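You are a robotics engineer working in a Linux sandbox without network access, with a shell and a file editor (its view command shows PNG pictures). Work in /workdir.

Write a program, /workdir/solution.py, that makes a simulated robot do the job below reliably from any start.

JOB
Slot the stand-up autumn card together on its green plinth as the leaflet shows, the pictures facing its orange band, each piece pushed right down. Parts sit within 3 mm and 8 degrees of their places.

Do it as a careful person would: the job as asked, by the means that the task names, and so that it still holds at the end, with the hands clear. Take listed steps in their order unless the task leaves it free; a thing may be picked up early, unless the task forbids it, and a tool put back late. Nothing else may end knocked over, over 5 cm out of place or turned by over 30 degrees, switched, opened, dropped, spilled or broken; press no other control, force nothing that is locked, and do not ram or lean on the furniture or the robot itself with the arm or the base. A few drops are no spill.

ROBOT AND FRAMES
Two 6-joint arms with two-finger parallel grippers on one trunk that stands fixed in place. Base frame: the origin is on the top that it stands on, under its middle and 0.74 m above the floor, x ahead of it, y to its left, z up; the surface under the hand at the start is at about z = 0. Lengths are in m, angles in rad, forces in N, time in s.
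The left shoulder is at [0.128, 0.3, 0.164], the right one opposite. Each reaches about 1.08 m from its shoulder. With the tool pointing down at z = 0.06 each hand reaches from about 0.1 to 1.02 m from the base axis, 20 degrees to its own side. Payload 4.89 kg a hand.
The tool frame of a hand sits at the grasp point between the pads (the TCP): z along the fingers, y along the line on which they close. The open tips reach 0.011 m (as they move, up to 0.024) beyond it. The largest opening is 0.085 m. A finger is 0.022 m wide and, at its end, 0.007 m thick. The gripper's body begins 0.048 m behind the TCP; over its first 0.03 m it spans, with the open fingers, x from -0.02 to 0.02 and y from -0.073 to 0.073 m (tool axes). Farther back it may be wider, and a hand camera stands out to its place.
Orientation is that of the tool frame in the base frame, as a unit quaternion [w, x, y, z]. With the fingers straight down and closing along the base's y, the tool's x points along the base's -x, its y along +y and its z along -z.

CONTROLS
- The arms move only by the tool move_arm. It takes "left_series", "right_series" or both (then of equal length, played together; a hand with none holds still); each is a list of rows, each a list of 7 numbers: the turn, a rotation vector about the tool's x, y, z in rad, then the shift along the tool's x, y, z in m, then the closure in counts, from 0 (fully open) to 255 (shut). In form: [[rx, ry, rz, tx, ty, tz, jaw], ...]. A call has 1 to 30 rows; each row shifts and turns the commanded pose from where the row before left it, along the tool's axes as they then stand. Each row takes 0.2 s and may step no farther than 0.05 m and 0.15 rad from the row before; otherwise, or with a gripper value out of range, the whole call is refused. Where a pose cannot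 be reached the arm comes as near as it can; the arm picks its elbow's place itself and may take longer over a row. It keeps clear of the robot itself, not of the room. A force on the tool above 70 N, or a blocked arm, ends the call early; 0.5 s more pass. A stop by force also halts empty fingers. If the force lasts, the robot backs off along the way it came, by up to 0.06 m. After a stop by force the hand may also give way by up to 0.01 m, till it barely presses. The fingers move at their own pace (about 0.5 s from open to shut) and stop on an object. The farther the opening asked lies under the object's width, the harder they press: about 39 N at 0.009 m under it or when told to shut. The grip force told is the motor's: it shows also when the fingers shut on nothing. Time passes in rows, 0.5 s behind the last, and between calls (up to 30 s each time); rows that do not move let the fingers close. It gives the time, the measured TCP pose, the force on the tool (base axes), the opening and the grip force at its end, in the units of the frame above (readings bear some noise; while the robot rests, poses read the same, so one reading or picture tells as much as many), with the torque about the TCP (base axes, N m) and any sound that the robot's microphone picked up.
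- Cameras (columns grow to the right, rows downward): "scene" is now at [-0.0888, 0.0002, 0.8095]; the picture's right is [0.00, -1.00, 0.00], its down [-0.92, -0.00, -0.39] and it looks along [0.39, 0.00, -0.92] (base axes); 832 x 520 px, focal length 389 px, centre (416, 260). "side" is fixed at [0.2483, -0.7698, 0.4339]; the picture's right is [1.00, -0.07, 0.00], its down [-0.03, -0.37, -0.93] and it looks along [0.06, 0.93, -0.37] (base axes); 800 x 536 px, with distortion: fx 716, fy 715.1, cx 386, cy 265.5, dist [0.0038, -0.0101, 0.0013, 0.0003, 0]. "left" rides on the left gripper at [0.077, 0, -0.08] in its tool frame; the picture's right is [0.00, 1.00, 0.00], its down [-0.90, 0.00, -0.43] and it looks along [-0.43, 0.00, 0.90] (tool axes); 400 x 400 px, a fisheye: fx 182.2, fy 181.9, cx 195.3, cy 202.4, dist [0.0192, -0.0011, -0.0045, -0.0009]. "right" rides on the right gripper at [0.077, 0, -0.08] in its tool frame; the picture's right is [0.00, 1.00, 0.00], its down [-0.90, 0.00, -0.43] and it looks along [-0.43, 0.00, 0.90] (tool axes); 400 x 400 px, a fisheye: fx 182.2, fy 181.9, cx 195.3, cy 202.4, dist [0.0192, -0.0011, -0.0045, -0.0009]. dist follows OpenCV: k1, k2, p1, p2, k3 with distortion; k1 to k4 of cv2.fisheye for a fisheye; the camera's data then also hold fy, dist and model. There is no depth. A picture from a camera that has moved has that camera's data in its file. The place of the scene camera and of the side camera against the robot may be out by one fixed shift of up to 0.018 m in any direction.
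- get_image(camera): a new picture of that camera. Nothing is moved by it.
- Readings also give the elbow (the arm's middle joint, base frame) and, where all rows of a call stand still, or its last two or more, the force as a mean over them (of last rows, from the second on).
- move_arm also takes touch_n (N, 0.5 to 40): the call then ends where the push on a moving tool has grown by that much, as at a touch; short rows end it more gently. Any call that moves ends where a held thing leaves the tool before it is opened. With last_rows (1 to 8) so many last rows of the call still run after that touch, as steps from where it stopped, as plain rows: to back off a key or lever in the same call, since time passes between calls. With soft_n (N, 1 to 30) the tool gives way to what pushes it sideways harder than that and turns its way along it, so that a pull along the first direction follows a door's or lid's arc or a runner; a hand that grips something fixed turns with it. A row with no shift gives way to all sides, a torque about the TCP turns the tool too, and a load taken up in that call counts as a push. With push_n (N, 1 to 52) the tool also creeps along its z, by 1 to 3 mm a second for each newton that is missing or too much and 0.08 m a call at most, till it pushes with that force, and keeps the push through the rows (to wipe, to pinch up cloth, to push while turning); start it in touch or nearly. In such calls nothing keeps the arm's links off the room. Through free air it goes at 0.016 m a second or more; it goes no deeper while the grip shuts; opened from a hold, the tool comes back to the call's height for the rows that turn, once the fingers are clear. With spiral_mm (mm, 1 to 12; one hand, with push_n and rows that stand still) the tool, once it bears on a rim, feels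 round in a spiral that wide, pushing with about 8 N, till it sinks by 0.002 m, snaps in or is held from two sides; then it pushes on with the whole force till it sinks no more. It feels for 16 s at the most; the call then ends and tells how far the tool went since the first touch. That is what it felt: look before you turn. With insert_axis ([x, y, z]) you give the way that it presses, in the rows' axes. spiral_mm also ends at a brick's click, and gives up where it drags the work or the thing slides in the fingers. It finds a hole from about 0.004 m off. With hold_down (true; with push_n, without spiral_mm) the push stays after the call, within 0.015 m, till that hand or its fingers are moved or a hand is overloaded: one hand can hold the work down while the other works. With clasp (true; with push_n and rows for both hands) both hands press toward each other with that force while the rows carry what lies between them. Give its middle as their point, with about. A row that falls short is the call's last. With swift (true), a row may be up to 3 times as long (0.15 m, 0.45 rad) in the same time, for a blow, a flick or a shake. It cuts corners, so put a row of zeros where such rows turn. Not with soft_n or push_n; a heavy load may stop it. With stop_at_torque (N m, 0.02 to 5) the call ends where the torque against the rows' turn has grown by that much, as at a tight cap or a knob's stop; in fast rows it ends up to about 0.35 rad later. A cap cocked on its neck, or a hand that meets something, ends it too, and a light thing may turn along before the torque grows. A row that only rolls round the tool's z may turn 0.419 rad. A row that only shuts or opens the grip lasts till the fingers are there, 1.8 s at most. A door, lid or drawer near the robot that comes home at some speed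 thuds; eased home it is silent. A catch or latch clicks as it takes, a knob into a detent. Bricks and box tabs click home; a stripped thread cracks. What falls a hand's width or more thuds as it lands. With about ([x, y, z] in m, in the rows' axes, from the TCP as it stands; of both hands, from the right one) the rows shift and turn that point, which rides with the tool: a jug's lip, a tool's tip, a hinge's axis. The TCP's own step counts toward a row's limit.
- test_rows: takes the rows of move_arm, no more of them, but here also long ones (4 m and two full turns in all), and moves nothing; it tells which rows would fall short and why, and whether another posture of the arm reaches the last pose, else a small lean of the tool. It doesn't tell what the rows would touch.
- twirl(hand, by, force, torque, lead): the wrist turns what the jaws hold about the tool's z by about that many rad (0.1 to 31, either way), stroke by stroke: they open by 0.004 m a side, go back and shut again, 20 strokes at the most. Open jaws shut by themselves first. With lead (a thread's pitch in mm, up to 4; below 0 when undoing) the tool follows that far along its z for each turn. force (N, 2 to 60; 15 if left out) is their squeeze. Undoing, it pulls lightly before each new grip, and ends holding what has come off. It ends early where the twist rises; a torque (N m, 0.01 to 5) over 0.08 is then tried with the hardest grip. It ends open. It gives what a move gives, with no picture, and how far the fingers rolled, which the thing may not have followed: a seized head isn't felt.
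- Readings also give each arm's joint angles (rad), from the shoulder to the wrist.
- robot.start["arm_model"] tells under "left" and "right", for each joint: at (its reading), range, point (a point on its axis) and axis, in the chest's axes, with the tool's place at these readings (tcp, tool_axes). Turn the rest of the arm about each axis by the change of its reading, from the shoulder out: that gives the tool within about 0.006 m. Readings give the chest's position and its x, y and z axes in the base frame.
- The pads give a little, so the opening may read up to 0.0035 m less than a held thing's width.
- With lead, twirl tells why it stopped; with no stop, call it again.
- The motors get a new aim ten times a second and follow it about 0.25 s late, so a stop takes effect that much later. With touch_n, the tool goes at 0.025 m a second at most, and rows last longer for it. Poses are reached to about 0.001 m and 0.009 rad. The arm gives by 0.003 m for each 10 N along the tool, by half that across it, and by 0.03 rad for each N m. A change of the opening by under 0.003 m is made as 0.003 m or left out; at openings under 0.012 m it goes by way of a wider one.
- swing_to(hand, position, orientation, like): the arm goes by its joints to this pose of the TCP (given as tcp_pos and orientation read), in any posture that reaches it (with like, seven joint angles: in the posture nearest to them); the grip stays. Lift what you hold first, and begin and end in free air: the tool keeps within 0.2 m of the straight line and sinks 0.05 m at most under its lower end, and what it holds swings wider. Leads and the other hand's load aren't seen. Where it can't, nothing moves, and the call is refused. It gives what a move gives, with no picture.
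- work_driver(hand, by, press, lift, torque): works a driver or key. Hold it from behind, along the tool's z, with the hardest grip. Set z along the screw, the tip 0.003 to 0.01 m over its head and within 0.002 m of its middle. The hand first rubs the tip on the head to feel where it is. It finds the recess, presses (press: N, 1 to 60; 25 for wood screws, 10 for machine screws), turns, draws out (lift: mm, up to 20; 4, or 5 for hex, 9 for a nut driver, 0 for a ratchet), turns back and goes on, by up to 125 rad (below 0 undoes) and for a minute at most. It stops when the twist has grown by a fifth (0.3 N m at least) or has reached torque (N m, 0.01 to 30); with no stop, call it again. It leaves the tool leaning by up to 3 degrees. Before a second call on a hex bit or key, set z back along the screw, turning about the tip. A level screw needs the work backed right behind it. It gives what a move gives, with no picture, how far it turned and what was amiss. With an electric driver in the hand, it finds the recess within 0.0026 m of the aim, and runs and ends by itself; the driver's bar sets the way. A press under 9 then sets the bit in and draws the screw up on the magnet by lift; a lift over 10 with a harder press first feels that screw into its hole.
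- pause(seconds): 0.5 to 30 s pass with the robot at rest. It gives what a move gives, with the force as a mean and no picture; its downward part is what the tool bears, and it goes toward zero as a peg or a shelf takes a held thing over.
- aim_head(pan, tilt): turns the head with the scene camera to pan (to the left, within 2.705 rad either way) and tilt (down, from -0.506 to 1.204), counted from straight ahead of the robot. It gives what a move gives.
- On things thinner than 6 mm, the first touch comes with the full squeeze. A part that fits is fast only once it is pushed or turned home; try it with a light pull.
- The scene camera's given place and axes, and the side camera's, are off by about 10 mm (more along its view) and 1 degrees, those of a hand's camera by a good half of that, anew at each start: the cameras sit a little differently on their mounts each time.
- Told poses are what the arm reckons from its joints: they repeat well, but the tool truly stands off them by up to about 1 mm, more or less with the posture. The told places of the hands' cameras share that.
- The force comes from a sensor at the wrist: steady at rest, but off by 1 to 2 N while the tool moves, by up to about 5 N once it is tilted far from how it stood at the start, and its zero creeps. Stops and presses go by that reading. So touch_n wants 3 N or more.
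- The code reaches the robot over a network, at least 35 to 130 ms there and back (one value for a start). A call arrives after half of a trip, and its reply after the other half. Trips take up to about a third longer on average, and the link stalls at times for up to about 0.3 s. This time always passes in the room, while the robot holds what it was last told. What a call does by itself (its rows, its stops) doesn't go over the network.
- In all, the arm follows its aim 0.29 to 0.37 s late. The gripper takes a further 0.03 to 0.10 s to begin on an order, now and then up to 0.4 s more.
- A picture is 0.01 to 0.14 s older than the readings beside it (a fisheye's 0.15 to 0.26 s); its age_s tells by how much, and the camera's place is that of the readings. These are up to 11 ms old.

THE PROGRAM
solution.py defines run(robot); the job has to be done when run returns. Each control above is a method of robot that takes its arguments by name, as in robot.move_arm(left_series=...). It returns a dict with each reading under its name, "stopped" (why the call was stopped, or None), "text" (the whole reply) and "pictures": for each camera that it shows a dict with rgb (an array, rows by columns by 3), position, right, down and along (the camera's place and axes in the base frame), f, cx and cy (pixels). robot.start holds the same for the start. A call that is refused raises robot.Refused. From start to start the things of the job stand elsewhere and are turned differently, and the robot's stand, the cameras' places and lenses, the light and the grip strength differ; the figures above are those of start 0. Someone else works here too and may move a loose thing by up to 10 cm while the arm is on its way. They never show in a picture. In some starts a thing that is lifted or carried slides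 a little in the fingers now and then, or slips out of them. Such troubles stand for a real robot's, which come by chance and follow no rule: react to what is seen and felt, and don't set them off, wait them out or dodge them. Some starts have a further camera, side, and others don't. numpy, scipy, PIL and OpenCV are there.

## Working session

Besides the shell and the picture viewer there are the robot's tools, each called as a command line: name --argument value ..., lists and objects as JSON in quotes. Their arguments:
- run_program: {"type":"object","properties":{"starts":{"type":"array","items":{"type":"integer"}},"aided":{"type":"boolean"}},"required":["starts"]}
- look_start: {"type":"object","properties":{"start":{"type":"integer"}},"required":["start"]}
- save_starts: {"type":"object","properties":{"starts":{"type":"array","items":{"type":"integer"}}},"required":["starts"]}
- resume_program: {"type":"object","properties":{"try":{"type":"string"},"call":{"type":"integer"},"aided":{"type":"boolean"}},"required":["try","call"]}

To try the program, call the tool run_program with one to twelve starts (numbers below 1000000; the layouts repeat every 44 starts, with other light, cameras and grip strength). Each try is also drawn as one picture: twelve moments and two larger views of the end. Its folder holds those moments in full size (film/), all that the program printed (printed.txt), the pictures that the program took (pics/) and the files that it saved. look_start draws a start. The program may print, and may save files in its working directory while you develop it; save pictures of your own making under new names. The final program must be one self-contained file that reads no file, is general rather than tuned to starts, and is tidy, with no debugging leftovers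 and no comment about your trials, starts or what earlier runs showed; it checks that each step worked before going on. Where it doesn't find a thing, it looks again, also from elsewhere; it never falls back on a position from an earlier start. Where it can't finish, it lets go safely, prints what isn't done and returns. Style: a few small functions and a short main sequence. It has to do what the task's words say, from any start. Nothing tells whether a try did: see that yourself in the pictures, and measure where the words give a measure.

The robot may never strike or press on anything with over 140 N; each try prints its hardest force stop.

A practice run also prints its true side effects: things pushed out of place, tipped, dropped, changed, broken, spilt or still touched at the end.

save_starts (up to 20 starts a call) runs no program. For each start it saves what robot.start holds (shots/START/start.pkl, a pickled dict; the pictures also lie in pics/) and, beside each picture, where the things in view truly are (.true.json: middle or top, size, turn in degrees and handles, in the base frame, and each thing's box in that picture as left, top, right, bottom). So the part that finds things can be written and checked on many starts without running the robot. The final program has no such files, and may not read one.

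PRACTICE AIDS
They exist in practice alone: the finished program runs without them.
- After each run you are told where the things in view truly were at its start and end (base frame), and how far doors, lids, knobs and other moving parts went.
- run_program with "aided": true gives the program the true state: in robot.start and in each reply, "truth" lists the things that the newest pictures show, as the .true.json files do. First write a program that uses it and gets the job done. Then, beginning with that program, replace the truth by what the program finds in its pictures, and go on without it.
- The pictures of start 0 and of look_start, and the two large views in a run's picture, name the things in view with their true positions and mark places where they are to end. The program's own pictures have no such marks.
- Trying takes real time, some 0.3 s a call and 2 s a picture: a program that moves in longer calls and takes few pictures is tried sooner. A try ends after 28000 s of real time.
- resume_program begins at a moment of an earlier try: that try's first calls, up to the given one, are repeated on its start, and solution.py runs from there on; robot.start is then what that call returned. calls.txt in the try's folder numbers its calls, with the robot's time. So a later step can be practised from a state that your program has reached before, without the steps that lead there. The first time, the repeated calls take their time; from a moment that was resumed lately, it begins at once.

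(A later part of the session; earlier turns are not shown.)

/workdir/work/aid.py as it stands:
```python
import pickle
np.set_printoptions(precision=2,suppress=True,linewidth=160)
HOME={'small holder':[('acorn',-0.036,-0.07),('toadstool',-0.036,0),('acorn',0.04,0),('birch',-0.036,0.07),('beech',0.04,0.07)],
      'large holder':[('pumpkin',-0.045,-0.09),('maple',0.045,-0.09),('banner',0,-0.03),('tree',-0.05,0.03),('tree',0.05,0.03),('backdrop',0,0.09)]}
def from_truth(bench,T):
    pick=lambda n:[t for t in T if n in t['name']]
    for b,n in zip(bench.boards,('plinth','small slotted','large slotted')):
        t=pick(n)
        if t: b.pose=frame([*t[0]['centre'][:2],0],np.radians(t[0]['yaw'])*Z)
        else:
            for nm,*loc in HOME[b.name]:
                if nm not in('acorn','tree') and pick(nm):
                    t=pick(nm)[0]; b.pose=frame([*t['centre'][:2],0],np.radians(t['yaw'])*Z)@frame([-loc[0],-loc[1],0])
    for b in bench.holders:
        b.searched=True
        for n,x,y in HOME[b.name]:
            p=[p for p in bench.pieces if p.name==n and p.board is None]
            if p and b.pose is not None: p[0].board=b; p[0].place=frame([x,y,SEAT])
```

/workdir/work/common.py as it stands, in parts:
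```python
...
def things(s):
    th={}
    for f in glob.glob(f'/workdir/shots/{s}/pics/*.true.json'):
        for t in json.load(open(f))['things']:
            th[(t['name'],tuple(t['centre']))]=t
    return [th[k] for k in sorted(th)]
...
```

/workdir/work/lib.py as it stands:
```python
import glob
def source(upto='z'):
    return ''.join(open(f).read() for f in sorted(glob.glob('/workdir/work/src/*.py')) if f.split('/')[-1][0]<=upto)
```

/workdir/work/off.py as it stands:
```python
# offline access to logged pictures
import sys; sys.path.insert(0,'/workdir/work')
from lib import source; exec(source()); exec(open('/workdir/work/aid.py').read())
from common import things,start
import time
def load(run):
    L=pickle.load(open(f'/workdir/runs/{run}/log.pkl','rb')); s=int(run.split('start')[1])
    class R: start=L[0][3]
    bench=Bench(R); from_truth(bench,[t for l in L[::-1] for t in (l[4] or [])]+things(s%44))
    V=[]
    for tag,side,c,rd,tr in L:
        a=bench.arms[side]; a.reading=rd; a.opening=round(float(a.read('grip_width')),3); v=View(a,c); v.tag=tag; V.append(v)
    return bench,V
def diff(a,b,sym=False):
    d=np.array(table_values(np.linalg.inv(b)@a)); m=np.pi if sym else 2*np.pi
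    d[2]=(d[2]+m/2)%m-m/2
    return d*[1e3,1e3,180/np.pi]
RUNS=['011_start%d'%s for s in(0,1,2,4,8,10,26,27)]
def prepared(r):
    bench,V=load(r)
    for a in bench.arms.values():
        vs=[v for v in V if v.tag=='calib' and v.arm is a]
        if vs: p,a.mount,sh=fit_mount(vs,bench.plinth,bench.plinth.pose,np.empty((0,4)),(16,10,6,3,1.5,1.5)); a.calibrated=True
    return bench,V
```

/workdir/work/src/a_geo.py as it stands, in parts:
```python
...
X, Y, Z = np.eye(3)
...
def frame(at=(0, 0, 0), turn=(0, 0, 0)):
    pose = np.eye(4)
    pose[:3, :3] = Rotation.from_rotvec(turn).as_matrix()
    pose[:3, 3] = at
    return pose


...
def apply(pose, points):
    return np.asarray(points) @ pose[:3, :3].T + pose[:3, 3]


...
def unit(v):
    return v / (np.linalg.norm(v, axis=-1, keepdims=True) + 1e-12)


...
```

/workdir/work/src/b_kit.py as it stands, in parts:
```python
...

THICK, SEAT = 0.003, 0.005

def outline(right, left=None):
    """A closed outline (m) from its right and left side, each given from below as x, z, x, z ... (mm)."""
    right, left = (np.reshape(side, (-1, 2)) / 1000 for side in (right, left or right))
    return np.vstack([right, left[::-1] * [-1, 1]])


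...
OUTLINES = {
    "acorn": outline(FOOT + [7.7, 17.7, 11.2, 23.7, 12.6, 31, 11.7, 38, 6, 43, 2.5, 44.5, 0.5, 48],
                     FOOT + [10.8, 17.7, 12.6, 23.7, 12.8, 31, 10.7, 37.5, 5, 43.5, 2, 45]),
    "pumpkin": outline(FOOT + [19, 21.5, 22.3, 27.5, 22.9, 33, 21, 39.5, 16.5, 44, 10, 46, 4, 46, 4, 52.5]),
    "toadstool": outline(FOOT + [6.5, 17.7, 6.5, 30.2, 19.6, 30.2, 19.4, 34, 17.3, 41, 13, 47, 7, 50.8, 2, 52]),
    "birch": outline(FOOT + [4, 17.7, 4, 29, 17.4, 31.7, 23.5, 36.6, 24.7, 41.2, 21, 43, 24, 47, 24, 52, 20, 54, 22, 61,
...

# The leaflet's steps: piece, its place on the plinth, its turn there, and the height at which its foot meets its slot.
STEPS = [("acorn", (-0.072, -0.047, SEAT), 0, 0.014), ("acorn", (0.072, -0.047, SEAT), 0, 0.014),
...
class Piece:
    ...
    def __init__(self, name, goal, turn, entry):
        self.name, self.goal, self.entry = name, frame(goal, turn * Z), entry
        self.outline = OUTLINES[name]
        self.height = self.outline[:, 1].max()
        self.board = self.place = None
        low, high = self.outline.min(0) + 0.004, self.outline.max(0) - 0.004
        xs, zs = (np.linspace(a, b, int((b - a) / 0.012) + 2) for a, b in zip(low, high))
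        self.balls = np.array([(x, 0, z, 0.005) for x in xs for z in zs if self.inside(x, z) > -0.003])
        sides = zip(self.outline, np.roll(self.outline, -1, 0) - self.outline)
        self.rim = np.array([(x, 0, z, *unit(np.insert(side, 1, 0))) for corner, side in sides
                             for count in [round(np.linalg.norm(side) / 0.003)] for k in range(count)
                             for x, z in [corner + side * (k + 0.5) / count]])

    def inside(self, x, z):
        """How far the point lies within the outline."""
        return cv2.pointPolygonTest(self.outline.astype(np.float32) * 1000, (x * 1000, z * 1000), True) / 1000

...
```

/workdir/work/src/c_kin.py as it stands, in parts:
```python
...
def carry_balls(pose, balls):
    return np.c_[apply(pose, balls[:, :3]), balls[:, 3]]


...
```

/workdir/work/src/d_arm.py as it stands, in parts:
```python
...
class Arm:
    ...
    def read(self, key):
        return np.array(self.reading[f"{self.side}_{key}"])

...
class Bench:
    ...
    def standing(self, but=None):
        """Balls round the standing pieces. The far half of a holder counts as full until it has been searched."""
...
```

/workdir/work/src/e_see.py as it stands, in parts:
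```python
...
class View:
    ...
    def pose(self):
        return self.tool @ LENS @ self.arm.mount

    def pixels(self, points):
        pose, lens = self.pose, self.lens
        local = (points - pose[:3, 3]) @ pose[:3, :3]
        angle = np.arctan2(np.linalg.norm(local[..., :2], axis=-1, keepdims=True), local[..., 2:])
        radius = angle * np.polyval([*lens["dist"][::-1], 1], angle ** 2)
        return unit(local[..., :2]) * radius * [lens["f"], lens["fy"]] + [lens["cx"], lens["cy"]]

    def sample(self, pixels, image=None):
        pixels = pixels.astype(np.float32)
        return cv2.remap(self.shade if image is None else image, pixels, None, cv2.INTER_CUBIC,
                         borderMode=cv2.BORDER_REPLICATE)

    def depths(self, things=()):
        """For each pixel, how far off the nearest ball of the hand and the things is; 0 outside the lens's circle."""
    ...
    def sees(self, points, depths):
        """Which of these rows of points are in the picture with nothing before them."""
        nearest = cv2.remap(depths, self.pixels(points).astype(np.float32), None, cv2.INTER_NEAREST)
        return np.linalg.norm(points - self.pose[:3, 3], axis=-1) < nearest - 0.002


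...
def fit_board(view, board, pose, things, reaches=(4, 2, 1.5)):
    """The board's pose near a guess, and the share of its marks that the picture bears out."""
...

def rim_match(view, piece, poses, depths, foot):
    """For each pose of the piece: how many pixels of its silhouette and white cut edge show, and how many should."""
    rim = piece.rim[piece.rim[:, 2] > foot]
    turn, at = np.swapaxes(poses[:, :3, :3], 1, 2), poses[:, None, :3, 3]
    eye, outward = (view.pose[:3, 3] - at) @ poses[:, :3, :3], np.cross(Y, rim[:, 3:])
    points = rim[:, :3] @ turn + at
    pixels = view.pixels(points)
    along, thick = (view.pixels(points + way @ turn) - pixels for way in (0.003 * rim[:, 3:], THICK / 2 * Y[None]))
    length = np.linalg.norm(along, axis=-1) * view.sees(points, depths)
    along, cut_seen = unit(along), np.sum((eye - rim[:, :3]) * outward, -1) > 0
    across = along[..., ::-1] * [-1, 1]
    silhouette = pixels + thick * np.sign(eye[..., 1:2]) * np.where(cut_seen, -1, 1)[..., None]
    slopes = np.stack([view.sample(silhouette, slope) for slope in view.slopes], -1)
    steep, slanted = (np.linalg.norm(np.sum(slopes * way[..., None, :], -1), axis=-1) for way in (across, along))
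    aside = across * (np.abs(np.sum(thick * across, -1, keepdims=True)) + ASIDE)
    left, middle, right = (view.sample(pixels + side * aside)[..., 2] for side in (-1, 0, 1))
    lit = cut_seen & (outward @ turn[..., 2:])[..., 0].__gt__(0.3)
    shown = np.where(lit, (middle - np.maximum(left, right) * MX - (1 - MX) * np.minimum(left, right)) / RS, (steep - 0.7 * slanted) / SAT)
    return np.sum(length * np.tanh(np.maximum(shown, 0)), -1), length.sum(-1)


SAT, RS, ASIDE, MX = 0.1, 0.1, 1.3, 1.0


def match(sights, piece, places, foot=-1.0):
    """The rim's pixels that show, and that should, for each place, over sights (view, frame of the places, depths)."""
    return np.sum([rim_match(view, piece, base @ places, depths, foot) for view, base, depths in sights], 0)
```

```bash
cd /workdir/work; cat t5.py feas.py exp7.py fake.py common.py; ls ../runs
```

```text
import off; from off import *
D=[]
for r in RUNS[::2]+RUNS[-1:]:
    bench,V=prepared(r)
    D.append((bench,[[(v,fit_board(v,h,h.pose,np.empty((0,4)))[0],v.depths()) for v in V if v.tag==h.name and v.arm.calibrated] for h in bench.holders]))
for off.SAT,off.RS,off.ASIDE,off.MX in eval(sys.argv[1]):
  T={}
  for bench,SS in D:
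    for pc in {p.name:p for p in bench.pieces}.values():
        res=[]
        for k,(h,S) in enumerate(zip(bench.holders,SS)):
            for _,y,l in h.slots:
                half=l/2-(0.01 if pc.name not in('backdrop','banner','tree') else 0.03)
                xs=np.arange(-half,half,0.001)
                for f in(0,):
                    P=np.tile(frame([0,y,SEAT],f*Z),(len(xs),1,1)); P[:,0,3]=xs
                    a,b=match(S,pc,P,0.011); res+=[(s,x,y,f,k) for s,x in zip(a/(b+20),xs)]
        res=np.array(res); true=[(x,y,k) for k,h in enumerate(bench.holders) for n,x,y in HOME[h.name] if n==pc.name]
        near=np.zeros(len(res),bool); bs=[]
        for x,y,k in true:
            m=(np.abs(res[:,1]-x)<0.013)&(res[:,2]==y)&(res[:,4]==k); near|=(np.abs(res[:,1]-x)<0.025)&(res[:,2]==y)&(res[:,4]==k)
            b=max(res[m&(res[:,3]==0)].tolist()); bs.append((b[0],(b[1]-x)*1e3))
        T.setdefault(pc.name,[]).append('%.2f/%.2f(%+.1f)'%(min(bs)[0],res[~near,0].max(),min(bs)[1]))
  print(off.SAT,off.RS,off.ASIDE,off.MX)
  for k,v in T.items(): print('  %-10s'%k,*v)
import sys; sys.path.insert(0,'/workdir/work')
from lib import source; exec(source('c'))
from common import things
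np.set_printoptions(precision=3,suppress=True,linewidth=160)
HOME={'small holder':[('acorn',-0.036,-0.07),('toadstool',-0.036,0),('acorn',0.04,0),('birch',-0.036,0.07),('beech',0.04,0.07)],
      'large holder':[('pumpkin',-0.045,-0.09),('maple',0.045,-0.09),('banner',0,-0.03),('tree',-0.05,0.03),('tree',0.05,0.03),('backdrop',0,0.09)]}
def world(s):
    T=things(s); B=make_boards(); P=[Piece(*st) for st in STEPS]
    pick=lambda n:[t for t in T if n in t['name']]
    for b,n in zip(B,('plinth','small slotted','large slotted')):
        t=pick(n)
        if t: b.pose=frame([*t[0]['centre'][:2],0],np.radians(t[0]['yaw'])*Z)
        else:
            t=pick('toadstool' if 'small' in n else 'banner')[0]; loc=(-0.036,0) if 'small' in n else (0,-0.03)
            b.pose=frame([*t['centre'][:2],0],np.radians(t['yaw'])*Z)@frame([-loc[0],-loc[1],0])
    for b in B[1:]:
        for n,x,y in HOME[b.name]:
            p=[p for p in P if p.name==n and p.board is None][0]; p.board=b; p.place=frame([x,y,SEAT])
    return B,P
def park(side,bearing):
    at=(SHOULDER*[1,1,0]+[0.33*np.cos(bearing),0.33*np.sin(bearing),0.38])*MIRROR[side]
    return pointing_down(at,(bearing+np.pi)*MIRROR[side][1])
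def parts(side,pose,opening,things):
    q=joints_for(side,pose)
    if q is None or not np.all((JOINT_LOW<q)&(q<JOINT_HIGH)): return None
    p2,arm=posture(side,q); assert np.allclose(p2,pose,atol=1e-6)
    hand=carry_balls(pose,hand_balls(opening)); body=np.vstack([arm,hand])
    return body,dict(self=gap(body[FOREARM_END:],arm[:ROOT])-0.036,mast=gap(body,MAST)-0.01,things=gap(body,things)-0.004)
PARKS=(0,-0.8,-1.5,-2.1,0.6)
RIV={s:[np.vstack([posture(s,joints_for(s,park(s,b)))[1],carry_balls(park(s,b),hand_balls(0.085))]) for b in PARKS] for s in MIRROR}
def options(B,P,p,ends=(0,1)):
    rest=np.vstack([carry_balls(o.pose,o.balls) for o in P if o is not p]); res=[]
    for side in('left','right'):
        oth='left' if side=='right' else 'right'
        for lean in(0,0.15,-0.15,0.3,-0.3,0.45,-0.45,0.6,-0.6):
          for flip in(0,np.pi):
            depth=0.014 if p.name=='banner' else 0.02
            grip=pointing_down([0,0,p.height-depth],flip,lean)@frame(-TIP*Z)
            poses=[moved((p.pose,B[0].pose@p.goal)[e]@grip,h*Z) for e in ends for h in(0,0.07,0.14)]
            r=[parts(side,x,0.025,rest) for x in poses]
            if any(x is None for x in r): continue
            own=min((v,k+str(i//3)) for i,x in enumerate(r) for k,v in x[1].items())
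            for b,rv in zip(PARKS,RIV[oth]):
                o=min((gap(x[0],rv)-0.05,'other%d'%(i//3)) for i,x in enumerate(r))
                m=min(own,o); res.append((m[0],side,lean,b,abs(lean)+0.1*abs(b),m[1]))
    return res
def show(res):
    ok=[r for r in res if r[0]>0]
    r=min(ok,key=lambda r:r[4]) if ok else max(res)
    return ('' if ok else '!%.0f%s:'%(r[0]*1e3,r[5]))+r[1][0]+('%+.2f'%r[2] if r[2] else '')+('p%.1f'%r[3] if r[3] else '')
if __name__=='__main__':
  for s in (0,4,26,1,18,8,10,16,40,27):
   for swap in (0,1):
    B,P=world(s); line=[]
    if swap:
        P[0].place,P[1].place=P[1].place,P[0].place; P[8].place,P[9].place=P[9].place,P[8].place
    for p in P:
        line.append(show(options(B,P,p)))
        p.board=B[0]; p.place=p.goal
    print(s,B[0].pose[:2,3],' '.join(line),flush=True)
   print([ (t['centre'],t['yaw']) for t in things(s) if t['name']=='leaflet'],B[1].pose[:2,3],B[2].pose[:2,3])
def run(robot):
    bench=Bench(robot); log=[]; T=list(robot.start['truth']); L,R=bench.arms['left'],bench.arms['right']
    def shot(arm,tag):
        arm.reading=robot.pause(seconds=0.5)
        r=robot.get_image(camera=arm.side); T[:0]=r['truth']
        log.append((tag,arm.side,r['pictures'][arm.side],{k:v for k,v in arm.reading.items() if k not in('pictures','truth')},r['truth']))
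    try:
        for a in (L,R):
            a.go(moved(a.pose,(0.38-a.pose[2,3])*Z)); a.go(moved(a.pose,min(0,0.45-a.pose[0,3])*X))
        for a in (L,R): travel(bench,a,resting_pose(a.side,0))
        for a,y in((R,-0.2),(R,0.0),(L,0.25),(L,0.55)):
            p=view_pose([0.25,y,0.34],0); make_room(bench,a,[p]); travel(bench,a,p); shot(a,'survey')
        from_truth(bench,T)
        for b in bench.boards: bench.far_side=max(bench.far_side,apply(b.pose,[[x*b.size[0]/2,y*b.size[1]/2,0] for x in(-1,1) for y in(-1,1)])[:,0].max()+0.01)
        for a in (L,R):
            c=bench.plinth.pose[:3,3]
            ps=[view_pose(c+0.23*Z,yaw) for yaw in np.arange(12)*np.pi/6]
            ps=sorted([p for p in ps if is_free(bench,a,p)],key=lambda p:joints_for(a.side,p)[5])
            print(a.side,len(ps))
            if len(ps)<4: continue
            ps=[ps[int(round(i))] for i in np.linspace(0,len(ps)-1,5)]
            ps=[next(q for q in (p@frame(s),p@frame(np.multiply(s,[1,-1,1])),p) if is_free(bench,a,q)) for p,s in zip(ps,([0,0,0],[0,0.07,0],[0.05,0,-0.03],[0,-0.07,0],[0,0,0]))]
            make_room(bench,a,ps)
            for p in ps: travel(bench,a,p); shot(a,'calib')
        for b in bench.holders:
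            a=L if b.pose[1,3]>0 else R; yaw0=np.arctan2(b.pose[1,0],b.pose[0,0])
            for off in(-0.13,-0.05,0.05,0.13):
                ps=[view_pose(apply(b.pose,[0,off,z]),yaw0+k*np.pi/4) for z in(0.24,0.28) for k in(0,4,1,3,5,7,2,6)]
                ps=[p for p in ps if is_free(bench,a,p)]
                if ps: make_room(bench,a,ps[:1]); travel(bench,a,ps[0]); shot(a,b.name)
                else: print('no view',b.name,off)
            for pc in bench.pieces:
                if pc.board is b and pc.name in('pumpkin','toadstool','beech','tree','banner','backdrop'):
                    ps=[pc.pose@pointing_down([0,off,0.16],f) for off in(-0.06,0.06,0) for f in(0,np.pi)]
                    ps=[p for p in ps if is_free(bench,a,p)]
                    if ps: make_room(bench,a,ps[:1]); travel(bench,a,ps[0]); shot(a,pc.name)
                    else: print('no view',pc.name)
    except Trouble as e: print('TROUBLE',e)
    pickle.dump(log,open('log.pkl','wb')); print(len(log),L.reading['clock'])
# a kinematic stand-in for the robot, to catch slips of the pen before a real try
import sys; sys.path.insert(0,'/workdir/work')
import numpy as np
from scipy.spatial.transform import Rotation as Rot
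from common import things,start
class Fake:
    class Refused(Exception): pass
    def __init__(s,n):
        s.start=dict(start(n)); s.start['truth']=things(n); s.r={k:v for k,v in s.start.items() if k!='pictures'}; s.calls=0
    def move_arm(s,**kw):
        s.r=dict(s.r); s.calls+=1
        for h in('left','right'):
            rows=kw.get(h+'_series')
            if rows is None: continue
            assert 1<=len(rows)<=30
            w,x,y,z=s.r[h+'_orientation']; R=Rot.from_quat([x,y,z,w]); p=np.array(s.r[h+'_tcp_pos'])
            for r in rows:
                assert np.linalg.norm(r[:3])<=0.15 and np.linalg.norm(r[3:6])<=0.05 and 0<=r[6]<=255,r
                p=p+R.apply(r[3:6]); R=R*Rot.from_rotvec(r[:3])
            s.r[h+'_tcp_pos']=p.tolist(); s.r[h+'_orientation']=R.as_quat()[[3,0,1,2]].tolist(); s.r['clock']+=0.2*len(rows)+0.5
        s.r['stopped']=None
        return s.r
    def pause(s,seconds): s.r=dict(s.r); s.r['clock']+=seconds; return s.r
    def test_rows(s,**kw): return {'text':'every row is in reach'}
    def get_image(s,camera): return {'pictures':s.start['pictures'],'truth':[]}
if __name__=='__main__':
    import os; os.chdir('/tmp'); G={}; exec(open('/workdir/solution.py').read(),G)
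    for n in map(int,sys.argv[1:]): print('start',n); f=Fake(n); G['run'](f); print(f.calls,'calls')
import json,glob,pickle,numpy as np
def things(s):
    th={}
    for f in glob.glob(f'/workdir/shots/{s}/pics/*.true.json'):
        for t in json.load(open(f))['things']:
            th[(t['name'],tuple(t['centre']))]=t
    return [th[k] for k in sorted(th)]
def start(s): return pickle.load(open(f'/workdir/shots/{s}/start.pkl','rb'))
004_start6
005_start0
006_start6
007_start6
008_start13
008_start24
009_start6
010_start3
011_start0
011_start1
011_start10
011_start2
011_start26
011_start27
011_start4
011_start8
012_start32
012_start37
```

View /workdir/start0/pics/000_scene.png

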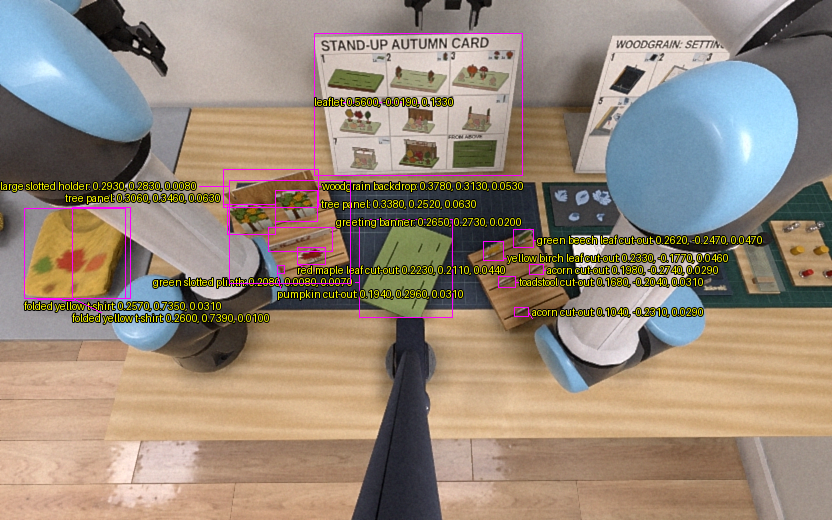

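```bash
cd /workdir/work; cat > t6.py <<'E'
import off; from off import *
T={}
for r in RUNS:
    bench,V=prepared(r)
    for h in bench.holders:
        for v in V:
            if v.tag!=h.name or not v.arm.calibrated: continue
            base=fit_board(v,h,h.pose,np.empty((0,4)))[0]
            for pc in bench.pieces:
                if pc.board is not h: continue
                others=[carry_balls(base@o.place,o.balls) for o in bench.pieces if o.board is h and o is not pc]
                d=v.depths(others); P=base@pc.place
                pts=np.array([(x,0,z) for x in np.arange(-0.1,0.1,0.004) for z in np.arange(0.012,0.12,0.004) if pc.inside(x,z)>0.004])
                eye=apply(np.linalg.inv(P),v.pose[:3,3])
                if abs(eye[1])<0.05: continue
                w=apply(P,pts[None]); m=v.sees(w,d)[0]
                if m.sum()<4: continue
                c=v.sample(v.pixels(w))[0][m]
                T.setdefault((pc.name,'front' if eye[1]<0 else 'back'),[]).append([np.mean(c[:,0]-c[:,1]),np.mean(c[:,1]-c[:,2]),np.mean(c.max(1)-c.min(1)),c.mean(),c.mean(1).std()])
for k in sorted(T):
    a=np.array(T[k]); print('%-22s'%str(k),len(a),' '.join('[%.2f %.2f %.2f]'%tuple(np.percentile(a[:,i],[0,50,100])) for i in range(5)))
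bench,V=prepared(RUNS[0])
ims=[np.clip(np.exp(v.shade)-25,0,255).astype(np.uint8) for v in V if 'holder' in v.tag]
cv2.imwrite('a.png',np.vstack([np.hstack(ims[:4]),np.hstack(ims[4:8])])[...,::-1])
print(things(0)[0])
E
python t6.py
```

```text
('acorn', 'back')      27 [0.08 0.12 0.16] [0.12 0.18 0.25] [0.22 0.32 0.41] [4.53 4.71 4.93] [0.11 0.13 0.16]
('acorn', 'front')     17 [0.27 0.33 0.40] [0.35 0.47 0.57] [0.66 0.80 0.93] [4.21 4.36 4.74] [0.09 0.12 0.22]
('backdrop', 'front')  16 [0.25 0.27 0.32] [0.37 0.43 0.50] [0.63 0.71 0.81] [4.32 4.70 5.00] [0.14 0.20 0.28]
('banner', 'back')     16 [0.14 0.18 0.21] [0.21 0.26 0.34] [0.37 0.43 0.54] [4.29 4.46 4.75] [0.11 0.16 0.28]
('banner', 'front')    8 [0.15 0.15 0.19] [0.09 0.14 0.17] [0.24 0.30 0.34] [4.68 4.96 5.11] [0.15 0.20 0.27]
('beech', 'back')      8 [0.02 0.06 0.08] [0.07 0.10 0.16] [0.12 0.16 0.22] [4.78 4.88 5.14] [0.07 0.11 0.12]
('beech', 'front')     16 [-0.21 -0.16 -0.11] [0.65 0.70 0.73] [0.65 0.70 0.73] [4.35 4.46 4.59] [0.06 0.07 0.14]
('birch', 'back')      8 [0.02 0.06 0.07] [0.06 0.11 0.16] [0.11 0.17 0.22] [4.75 4.89 5.17] [0.07 0.08 0.09]
('birch', 'front')     16 [0.18 0.22 0.25] [1.04 1.15 1.24] [1.23 1.38 1.45] [4.56 4.71 4.87] [0.11 0.13 0.23]
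('maple', 'back')      16 [0.12 0.13 0.16] [0.17 0.19 0.24] [0.29 0.33 0.37] [4.73 4.81 5.04] [0.09 0.10 0.14]
('pumpkin', 'back')    16 [0.14 0.16 0.18] [0.19 0.22 0.27] [0.34 0.38 0.43] [4.60 4.69 4.93] [0.09 0.12 0.13]
('toadstool', 'back')  11 [0.10 0.13 0.15] [0.13 0.18 0.26] [0.24 0.31 0.39] [4.67 4.87 5.02] [0.14 0.15 0.19]
('toadstool', 'front') 9 [0.41 0.57 0.64] [0.12 0.16 0.19] [0.54 0.75 0.83] [4.36 4.51 4.71] [0.21 0.26 0.31]
('tree', 'back')       16 [0.13 0.16 0.17] [0.58 0.62 0.68] [0.73 0.78 0.84] [4.30 4.40 4.69] [0.25 0.29 0.32]
('tree', 'front')      32 [0.06 0.08 0.13] [0.41 0.57 0.61] [0.52 0.68 0.72] [4.36 4.73 4.99] [0.28 0.33 0.60]
{'name': 'acorn cut-out', 'centre': [0.104, -0.231, 0.029], 'size': [0.028, 0.003, 0.048], 'yaw': -67.0, 'tilt': 0, 'foot_top_z': [0.005, 0.053]}
```

View /workdir/work/a.png

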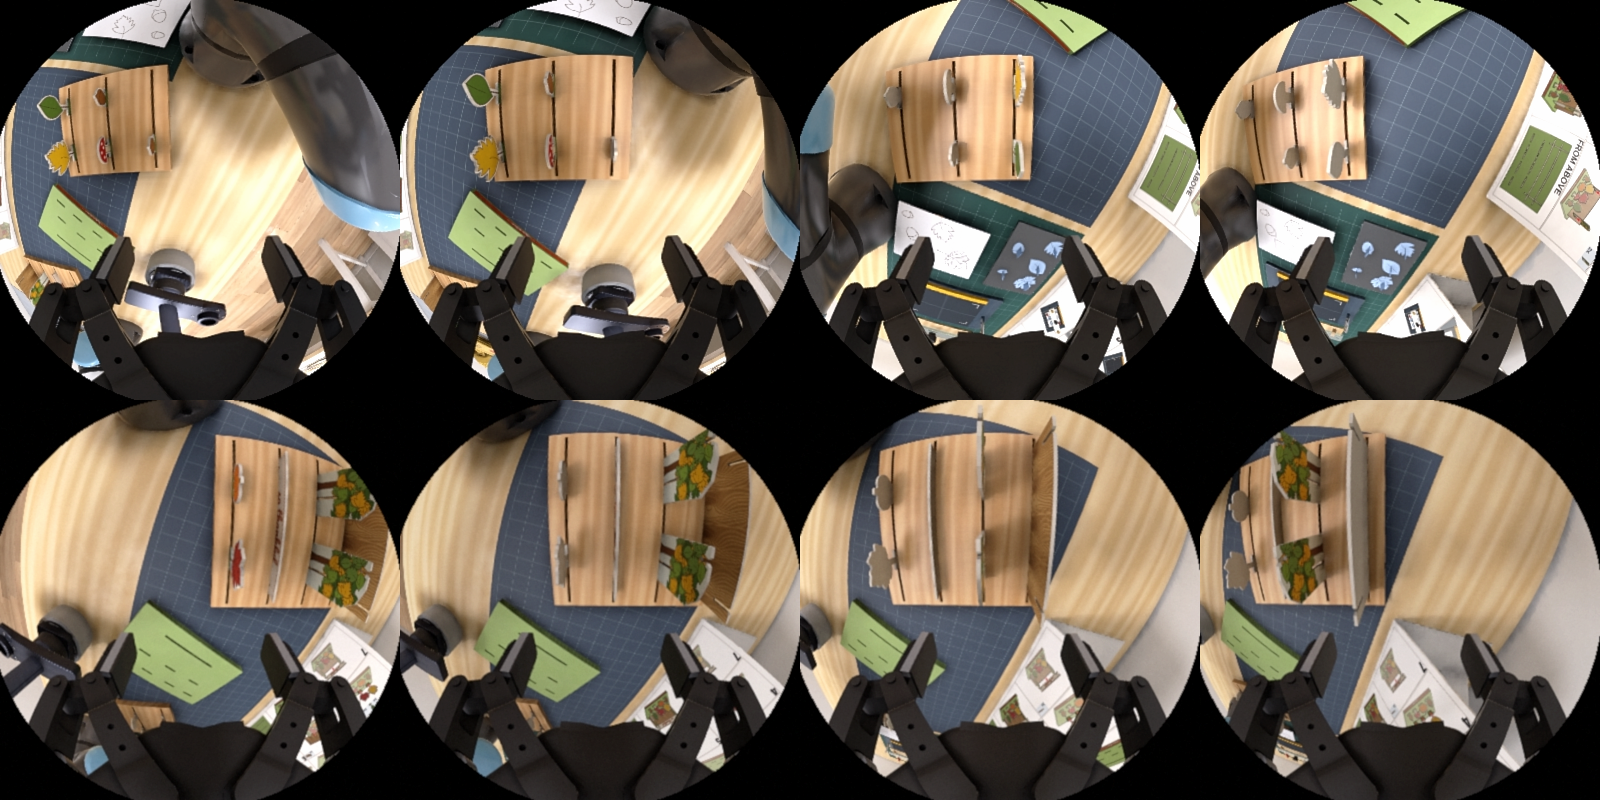

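```bash
cd /workdir/work; python - <<'E'
s=open('src/e_see.py').read()
s=s[:s.index('def rim_match')]
s+='''def rim_match(view, piece, poses, depths, foot):
    """For each pose of the piece, how well its silhouette and white cut edge show, in pixels of their length."""
    rim = piece.rim[piece.rim[:, 2] > foot]
    turn, at = np.swapaxes(poses[:, :3, :3], 1, 2), poses[:, None, :3, 3]
    eye, outward = (view.pose[:3, 3] - at) @ poses[:, :3, :3], np.cross(Y, rim[:, 3:])
    points = rim[:, :3] @ turn + at
    pixels = view.pixels(points)
    along, thick = (view.pixels(points + way @ turn) - pixels for way in (0.003 * rim[:, 3:], THICK / 2 * Y[None]))
    length = np.linalg.norm(along, axis=-1) * view.sees(points, depths)
    along, cut_seen = unit(along), np.sum((eye - rim[:, :3]) * outward, -1) > 0
    across = along[..., ::-1] * [-1, 1]
    silhouette = pixels + thick * np.sign(eye[..., 1:2]) * np.where(cut_seen, -1, 1)[..., None]
    slopes = np.stack([view.sample(silhouette, slope) for slope in view.slopes], -1)
    steep, slanted = (np.linalg.norm(np.sum(slopes * way[..., None, :], -1), axis=-1) for way in (across, along))
    aside = across * (np.abs(np.sum(thick * across, -1, keepdims=True)) + 1.4)
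    left, middle, right = (view.sample(pixels + side * aside)[..., 2] for side in (-1, 0, 1))
    lit = cut_seen & ((outward @ turn)[..., 2] > 0.3)
    contrast = np.where(lit, middle - np.maximum(left, right), steep - 0.7 * slanted)
    return np.sum(length * (np.tanh(np.maximum(contrast, 0) / 0.1) - TH), -1)


def face_match(view, piece, poses, depths, foot):
    """For each pose of the piece, how well the colour of its face agrees, in pixels across the face."""
    points = piece.face[piece.face[:, 2] > foot] @ np.swapaxes(poses[:, :3, :3], 1, 2) + poses[:, None, :3, 3]
    seen, eye = view.sees(points, depths), view.pose[:3, 3] - points.mean(1)
    tint = np.sum(-np.diff(view.sample(view.pixels(points))) * seen[..., None], 1) / (seen.sum(1)[:, None] + 1e-9)
    slant = np.sum(unit(eye) * poses[:, :3, 1], 1)
    wrong = np.linalg.norm(tint - np.where(slant[:, None] < 0, *piece.tints), axis=1)
    size = np.sqrt(seen.sum(1) * np.maximum(np.abs(slant) - 0.15, 0)) * GRID * view.lens["f"] / np.linalg.norm(eye, axis=1)
    return size * (1 - np.minimum(wrong / TW, 2))


TH, TW, FW = 0.3, 0.2, 1.0


def match(sights, piece, places, foot=-1.0):
    """How well the piece matches at each place, over sights: (view, frame of the places, depths)."""
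    return sum(rim_match(view, piece, base @ places, depths, foot) + FW * face_match(view, piece, base @ places, depths, foot)
               for view, base, depths in sights)
'''
open('src/e_see.py','w').write(s)
s=open('src/b_kit.py').read()
s=s.replace("THICK, SEAT = 0.003, 0.005","THICK, SEAT, GRID = 0.003, 0.005, 0.005")
s=s.replace('''# The leaflet's steps''','''# Mean colours as log(red / green), log(green / blue). The backs are plain, but for the trees'.
PLAIN = (0.12, 0.18)
TINTS = {"acorn": (0.33, 0.47), "pumpkin": (0.6, 0.9), "toadstool": (0.57, 0.16), "birch": (0.22, 1.15),
         "maple": (0.9, 0.2), "beech": (-0.16, 0.7), "backdrop": (0.27, 0.43), "tree": (0.12, 0.58), "banner": (0.15, 0.14)}

# The leaflet's steps''')
s=s.replace('''        sides = zip(''','''        self.face = np.array([(x, 0, z) for x in np.arange(-0.1, 0.1, GRID) for z in np.arange(0, 0.12, GRID)
                              if self.inside(x, z) > 0.0025])
        self.tints = TINTS[name], TINTS[name] if name == "tree" else PLAIN
        sides = zip(''')
open('src/b_kit.py','w').write(s)
E
sed -i 's/abs(eye\[1\])<0.05/abs(eye[1])<0.03/' t6.py; python t6.py | grep -E "pumpkin|maple|backdrop"
cat > t5.py <<'E'
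import off; from off import *
import os
D=[]
for r in RUNS:
    bench,V=prepared(r)
    D.append((bench,[[(v,fit_board(v,h,h.pose,np.empty((0,4)))[0],v.depths()) for v in V if v.tag==h.name and v.arm.calibrated] for h in bench.holders]))
for off.TH,off.TW,off.FW in eval(sys.argv[1]):
  T={}; t0=time.time()
  for bench,SS in D:
    R={}
    for pc in {p.name:p for p in bench.pieces}.values():
        res=[]
        for k,(h,S) in enumerate(zip(bench.holders,SS)):
            if not S: continue
            for _,y,l in h.slots:
                half=l/2-np.abs(pc.outline[pc.outline[:,1]<0.009,0]).max()+0.003
                if half<0: continue
                xs=np.arange(-half,half,0.001)
                for f in(0,1):
                    P=np.tile(frame([0,y,SEAT],f*np.pi*Z),(len(xs),1,1)); P[:,0,3]=xs
                    res+=[(s,x,y,f,k) for s,x in zip(match(S,pc,P,0.011),xs)]
        R[pc.name]=res=np.array(res); true=[(x,y,k) for k,h in enumerate(bench.holders) for n,x,y in HOME[h.name] if n==pc.name and SS[k]]
        if not true: continue
        near=np.zeros(len(res),bool); bs=[]; fl=[]
        for x,y,k in true:
            m=(np.abs(res[:,1]-x)<0.013)&(res[:,2]==y)&(res[:,4]==k); near|=(np.abs(res[:,1]-x)<0.025)&(res[:,2]==y)&(res[:,4]==k)
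            b=max(res[m&(res[:,3]==0)].tolist()); bs.append((b[0],(b[1]-x)*1e3,res[m&(res[:,3]==1),0].max()))
        free=~near
        for k,h in enumerate(bench.holders):
            for n,x,y in HOME[h.name]:
                w=np.abs(OUTLINES[n][:,0]).max()+np.abs(pc.outline[:,0]).max()-0.012
                free&=~((np.abs(res[:,1]-x)<w)&(res[:,2]==y)&(res[:,4]==k))
        b=min(bs)
        T.setdefault(pc.name,[]).append('%3.0f f%3.0f o%3.0f e%3.0f %+.1f|'%(b[0],b[2],res[~near,0].max(),res[free,0].max() if free.any() else 0,b[1]))
  print(off.TH,off.TW,off.FW,time.time()-t0)
  for k,v in T.items(): print('%-9s'%k,*v)
E
python t5.py "[(0.3,0.2,1.0)]"
```

```text
('backdrop', 'back')   8 [0.06 0.06 0.10] [0.08 0.12 0.14] [0.14 0.20 0.23] [4.79 4.85 5.06] [0.07 0.08 0.10]
('backdrop', 'front')  24 [0.25 0.27 0.32] [0.36 0.42 0.50] [0.62 0.69 0.81] [4.32 4.71 5.01] [0.13 0.18 0.28]
('maple', 'back')      24 [0.10 0.13 0.16] [0.14 0.19 0.24] [0.24 0.32 0.37] [4.73 4.86 5.04] [0.09 0.11 0.16]
('maple', 'front')     8 [0.60 0.64 0.72] [0.17 0.19 0.25] [0.78 0.85 0.89] [4.33 4.60 4.94] [0.17 0.22 0.27]
('pumpkin', 'back')    24 [0.10 0.15 0.18] [0.13 0.21 0.27] [0.25 0.37 0.43] [4.60 4.72 4.93] [0.09 0.12 0.23]
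('pumpkin', 'front')   8 [0.41 0.45 0.47] [0.46 0.52 0.57] [0.87 0.97 1.04] [4.53 4.69 4.98] [0.12 0.16 0.17]
0.3 0.2 1.0 71.7643654346466
acorn      60 f 25 o 52 e 21 +0.0|  66 f 18 o 39 e 24 +0.0|  80 f 36 o 33 e 17 +0.0|  74 f 36 o 56 e 25 +0.0|  78 f 20 o 42 e 16 -1.0|  65 f 24 o 50 e 20 +0.0|  68 f 34 o 25 e 18 -1.0|  56 f 14 o 38 e 13 +0.0|
pumpkin   139 f 83 o 83 e  4 +0.0| 118 f 65 o 58 e 18 +1.0| 104 f 49 o 57 e  4 +1.0| 147 f 90 o 59 e  6 +0.0| 135 f 70 o 43 e  5 +1.0| 138 f 77 o 62 e 10 +0.0|  87 f 28 o 57 e 28 +1.0| 115 f 61 o 72 e  7 +0.0|
toadstool 170 f117 o 52 e 33 +0.0| 170 f115 o 60 e 30 +1.0| 167 f120 o 43 e 15 +1.0| 175 f127 o 53 e 34 +0.0| 192 f130 o 45 e 39 +0.0| 161 f111 o 47 e 28 +0.0| 143 f113 o 37 e 18 +1.0| 154 f112 o 49 e 21 -1.0|
birch     263 f100 o114 e -4 +0.0| 270 f103 o115 e 32 +0.0| 259 f 82 o 99 e-13 +0.0| 276 f106 o123 e -4 +0.0| 252 f 80 o 98 e-21 +0.0| 223 f 94 o 94 e -1 +0.0| 204 f 81 o 86 e -1 +0.0| 247 f 90 o 73 e -5 -1.0|
maple     258 f 12 o 90 e-20 +0.0| 208 f 37 o 85 e 13 +0.0| 206 f 18 o109 e-13 +1.0| 234 f 16 o104 e -2 +0.0| 184 f  1 o 83 e-19 +0.0| 191 f -8 o 87 e  4 +1.0| 173 f-13 o 98 e -2 +0.0| 184 f-12 o 88 e-10 +0.0|
beech     235 f 95 o 79 e  4 +0.0| 202 f 76 o 75 e  8 +1.0| 195 f 70 o 91 e -9 +1.0| 213 f 94 o 85 e  9 +0.0| 235 f 79 o 77 e  2 +1.0| 218 f 84 o 72 e 13 +0.0| 189 f 94 o 93 e-10 +1.0| 223 f 67 o 79 e -2 +0.0|
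backdrop  578 f354 o305 e  0 -1.0| 674 f481 o388 e  0 +0.0| 691 f491 o403 e  0 +1.0| 564 f339 o298 e  0 -1.0| 656 f476 o386 e  0 +0.0| 611 f468 o280 e  0 +1.0| 581 f407 o339 e  0 +1.0| 669 f451 o356 e  0 +0.0|
tree      162 f153 o 46 e-163 -1.0| 196 f156 o 79 e-155 +0.0| 141 f150 o 78 e-193 +0.0| 168 f153 o 87 e-205 +0.0| 180 f167 o 74 e-251 +0.0| 193 f150 o 48 e-192 +0.0| 179 f153 o 49 e-182 +0.0| 149 f130 o 46 e-158 +0.0|
banner    437 f425 o-37 e  0 -4.0| 411 f400 o-25 e  0 -1.0| 410 f402 o-15 e  0 -4.0| 419 f407 o-27 e  0 -1.0| 390 f378 o -3 e  0 +0.0| 427 f415 o-15 e  0 +1.0| 403 f391 o-65 e  0 +0.0| 397 f388 o-61 e  0 -1.0|
```

```bash
cd /workdir/work; sed -i 's/"pumpkin": (0.6, 0.9)/"pumpkin": (0.5, 0.6)/; s/"maple": (0.9, 0.2)/"maple": (0.68, 0.2)/' src/b_kit.py
cat > t7.py <<'E'
import off; from off import *
out=[]
for r in RUNS[:3:2]:
    bench,V=prepared(r); h=bench.holders[1]; pc=bench.pieces[-1]; row=[]
    for v in V:
        if v.tag not in(h.name,'banner') or not v.arm.calibrated: continue
        base=fit_board(v,h,h.pose,bench.standing())[0]
        xs=np.arange(-0.007,0.0071,0.001); P=np.tile(pc.place,(len(xs),1,1)); P[:,0,3]=xs
        s=match([(v,base,v.depths())],pc,P,0.011); print(v.tag,np.round(s-s.max(),0))
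        # unwarp on the banner's top plane
        g=np.dstack([*np.meshgrid(np.arange(-0.04,0.04,0.0003),np.arange(-0.12,0.12,0.0003))])
        for_=np.dstack([g[...,1],g[...,0]-0.03,np.full(g.shape[:2],0.035)])
        im=np.clip(np.exp(v.sample(v.pixels(apply(base,for_))))-25,0,255).astype(np.uint8)
        for x in(-0.098,0.098): cv2.line(im,(90,int((x+0.12)/0.0003)),(120,int((x+0.12)/0.0003)),(255,0,0),1)
        row.append(im)
    out.append(np.hstack(row))
cv2.imwrite('a.png',out[0][...,::-1])
E
python t7.py
```

```text
large holder [-8. -7. -6. -5. -6. -3.  0. -0. -2. -4. -5. -5. -6. -7. -8.]
large holder [-10.  -7.  -6.  -3.  -3.  -2.   0.  -0.  -3.  -5.  -6. -10. -11. -13. -14.]
large holder [-3. -1.  0. -1. -3. -6. -8. -8. -8. -8. -6. -2. -3. -4. -4.]
large holder [ -1.  -1.   0.  -1.  -1.  -4.  -4.  -5.  -6.  -8. -12. -13. -13. -14. -15.]
banner [ -5.  -5.  -3.  -2.  -2.  -0.   0.  -2.  -4.  -6.  -9. -11. -12. -14. -17.]
large holder [-11. -10. -10.  -9.  -8.  -6.  -2.   0.  -1.  -2.  -1.  -2.  -3.  -4.  -8.]
large holder [ -7.  -6.  -4.  -2.  -2.  -2.   0.  -1.  -2.  -5.  -6.  -9. -10. -11. -13.]
large holder [-2. -2.  0. -0. -6. -8. -8. -8. -8. -6. -8. -5. -2. -3. -3.]
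large holder [ -0.  -1.   0.  -0.  -2.  -3.  -4.  -6.  -7.  -7.  -8.  -8. -10. -13. -12.]
banner [ -6.  -4.  -3.  -1.  -0.  -0.   0.  -2.  -4.  -5.  -5.  -7. -10. -13. -14.]
```

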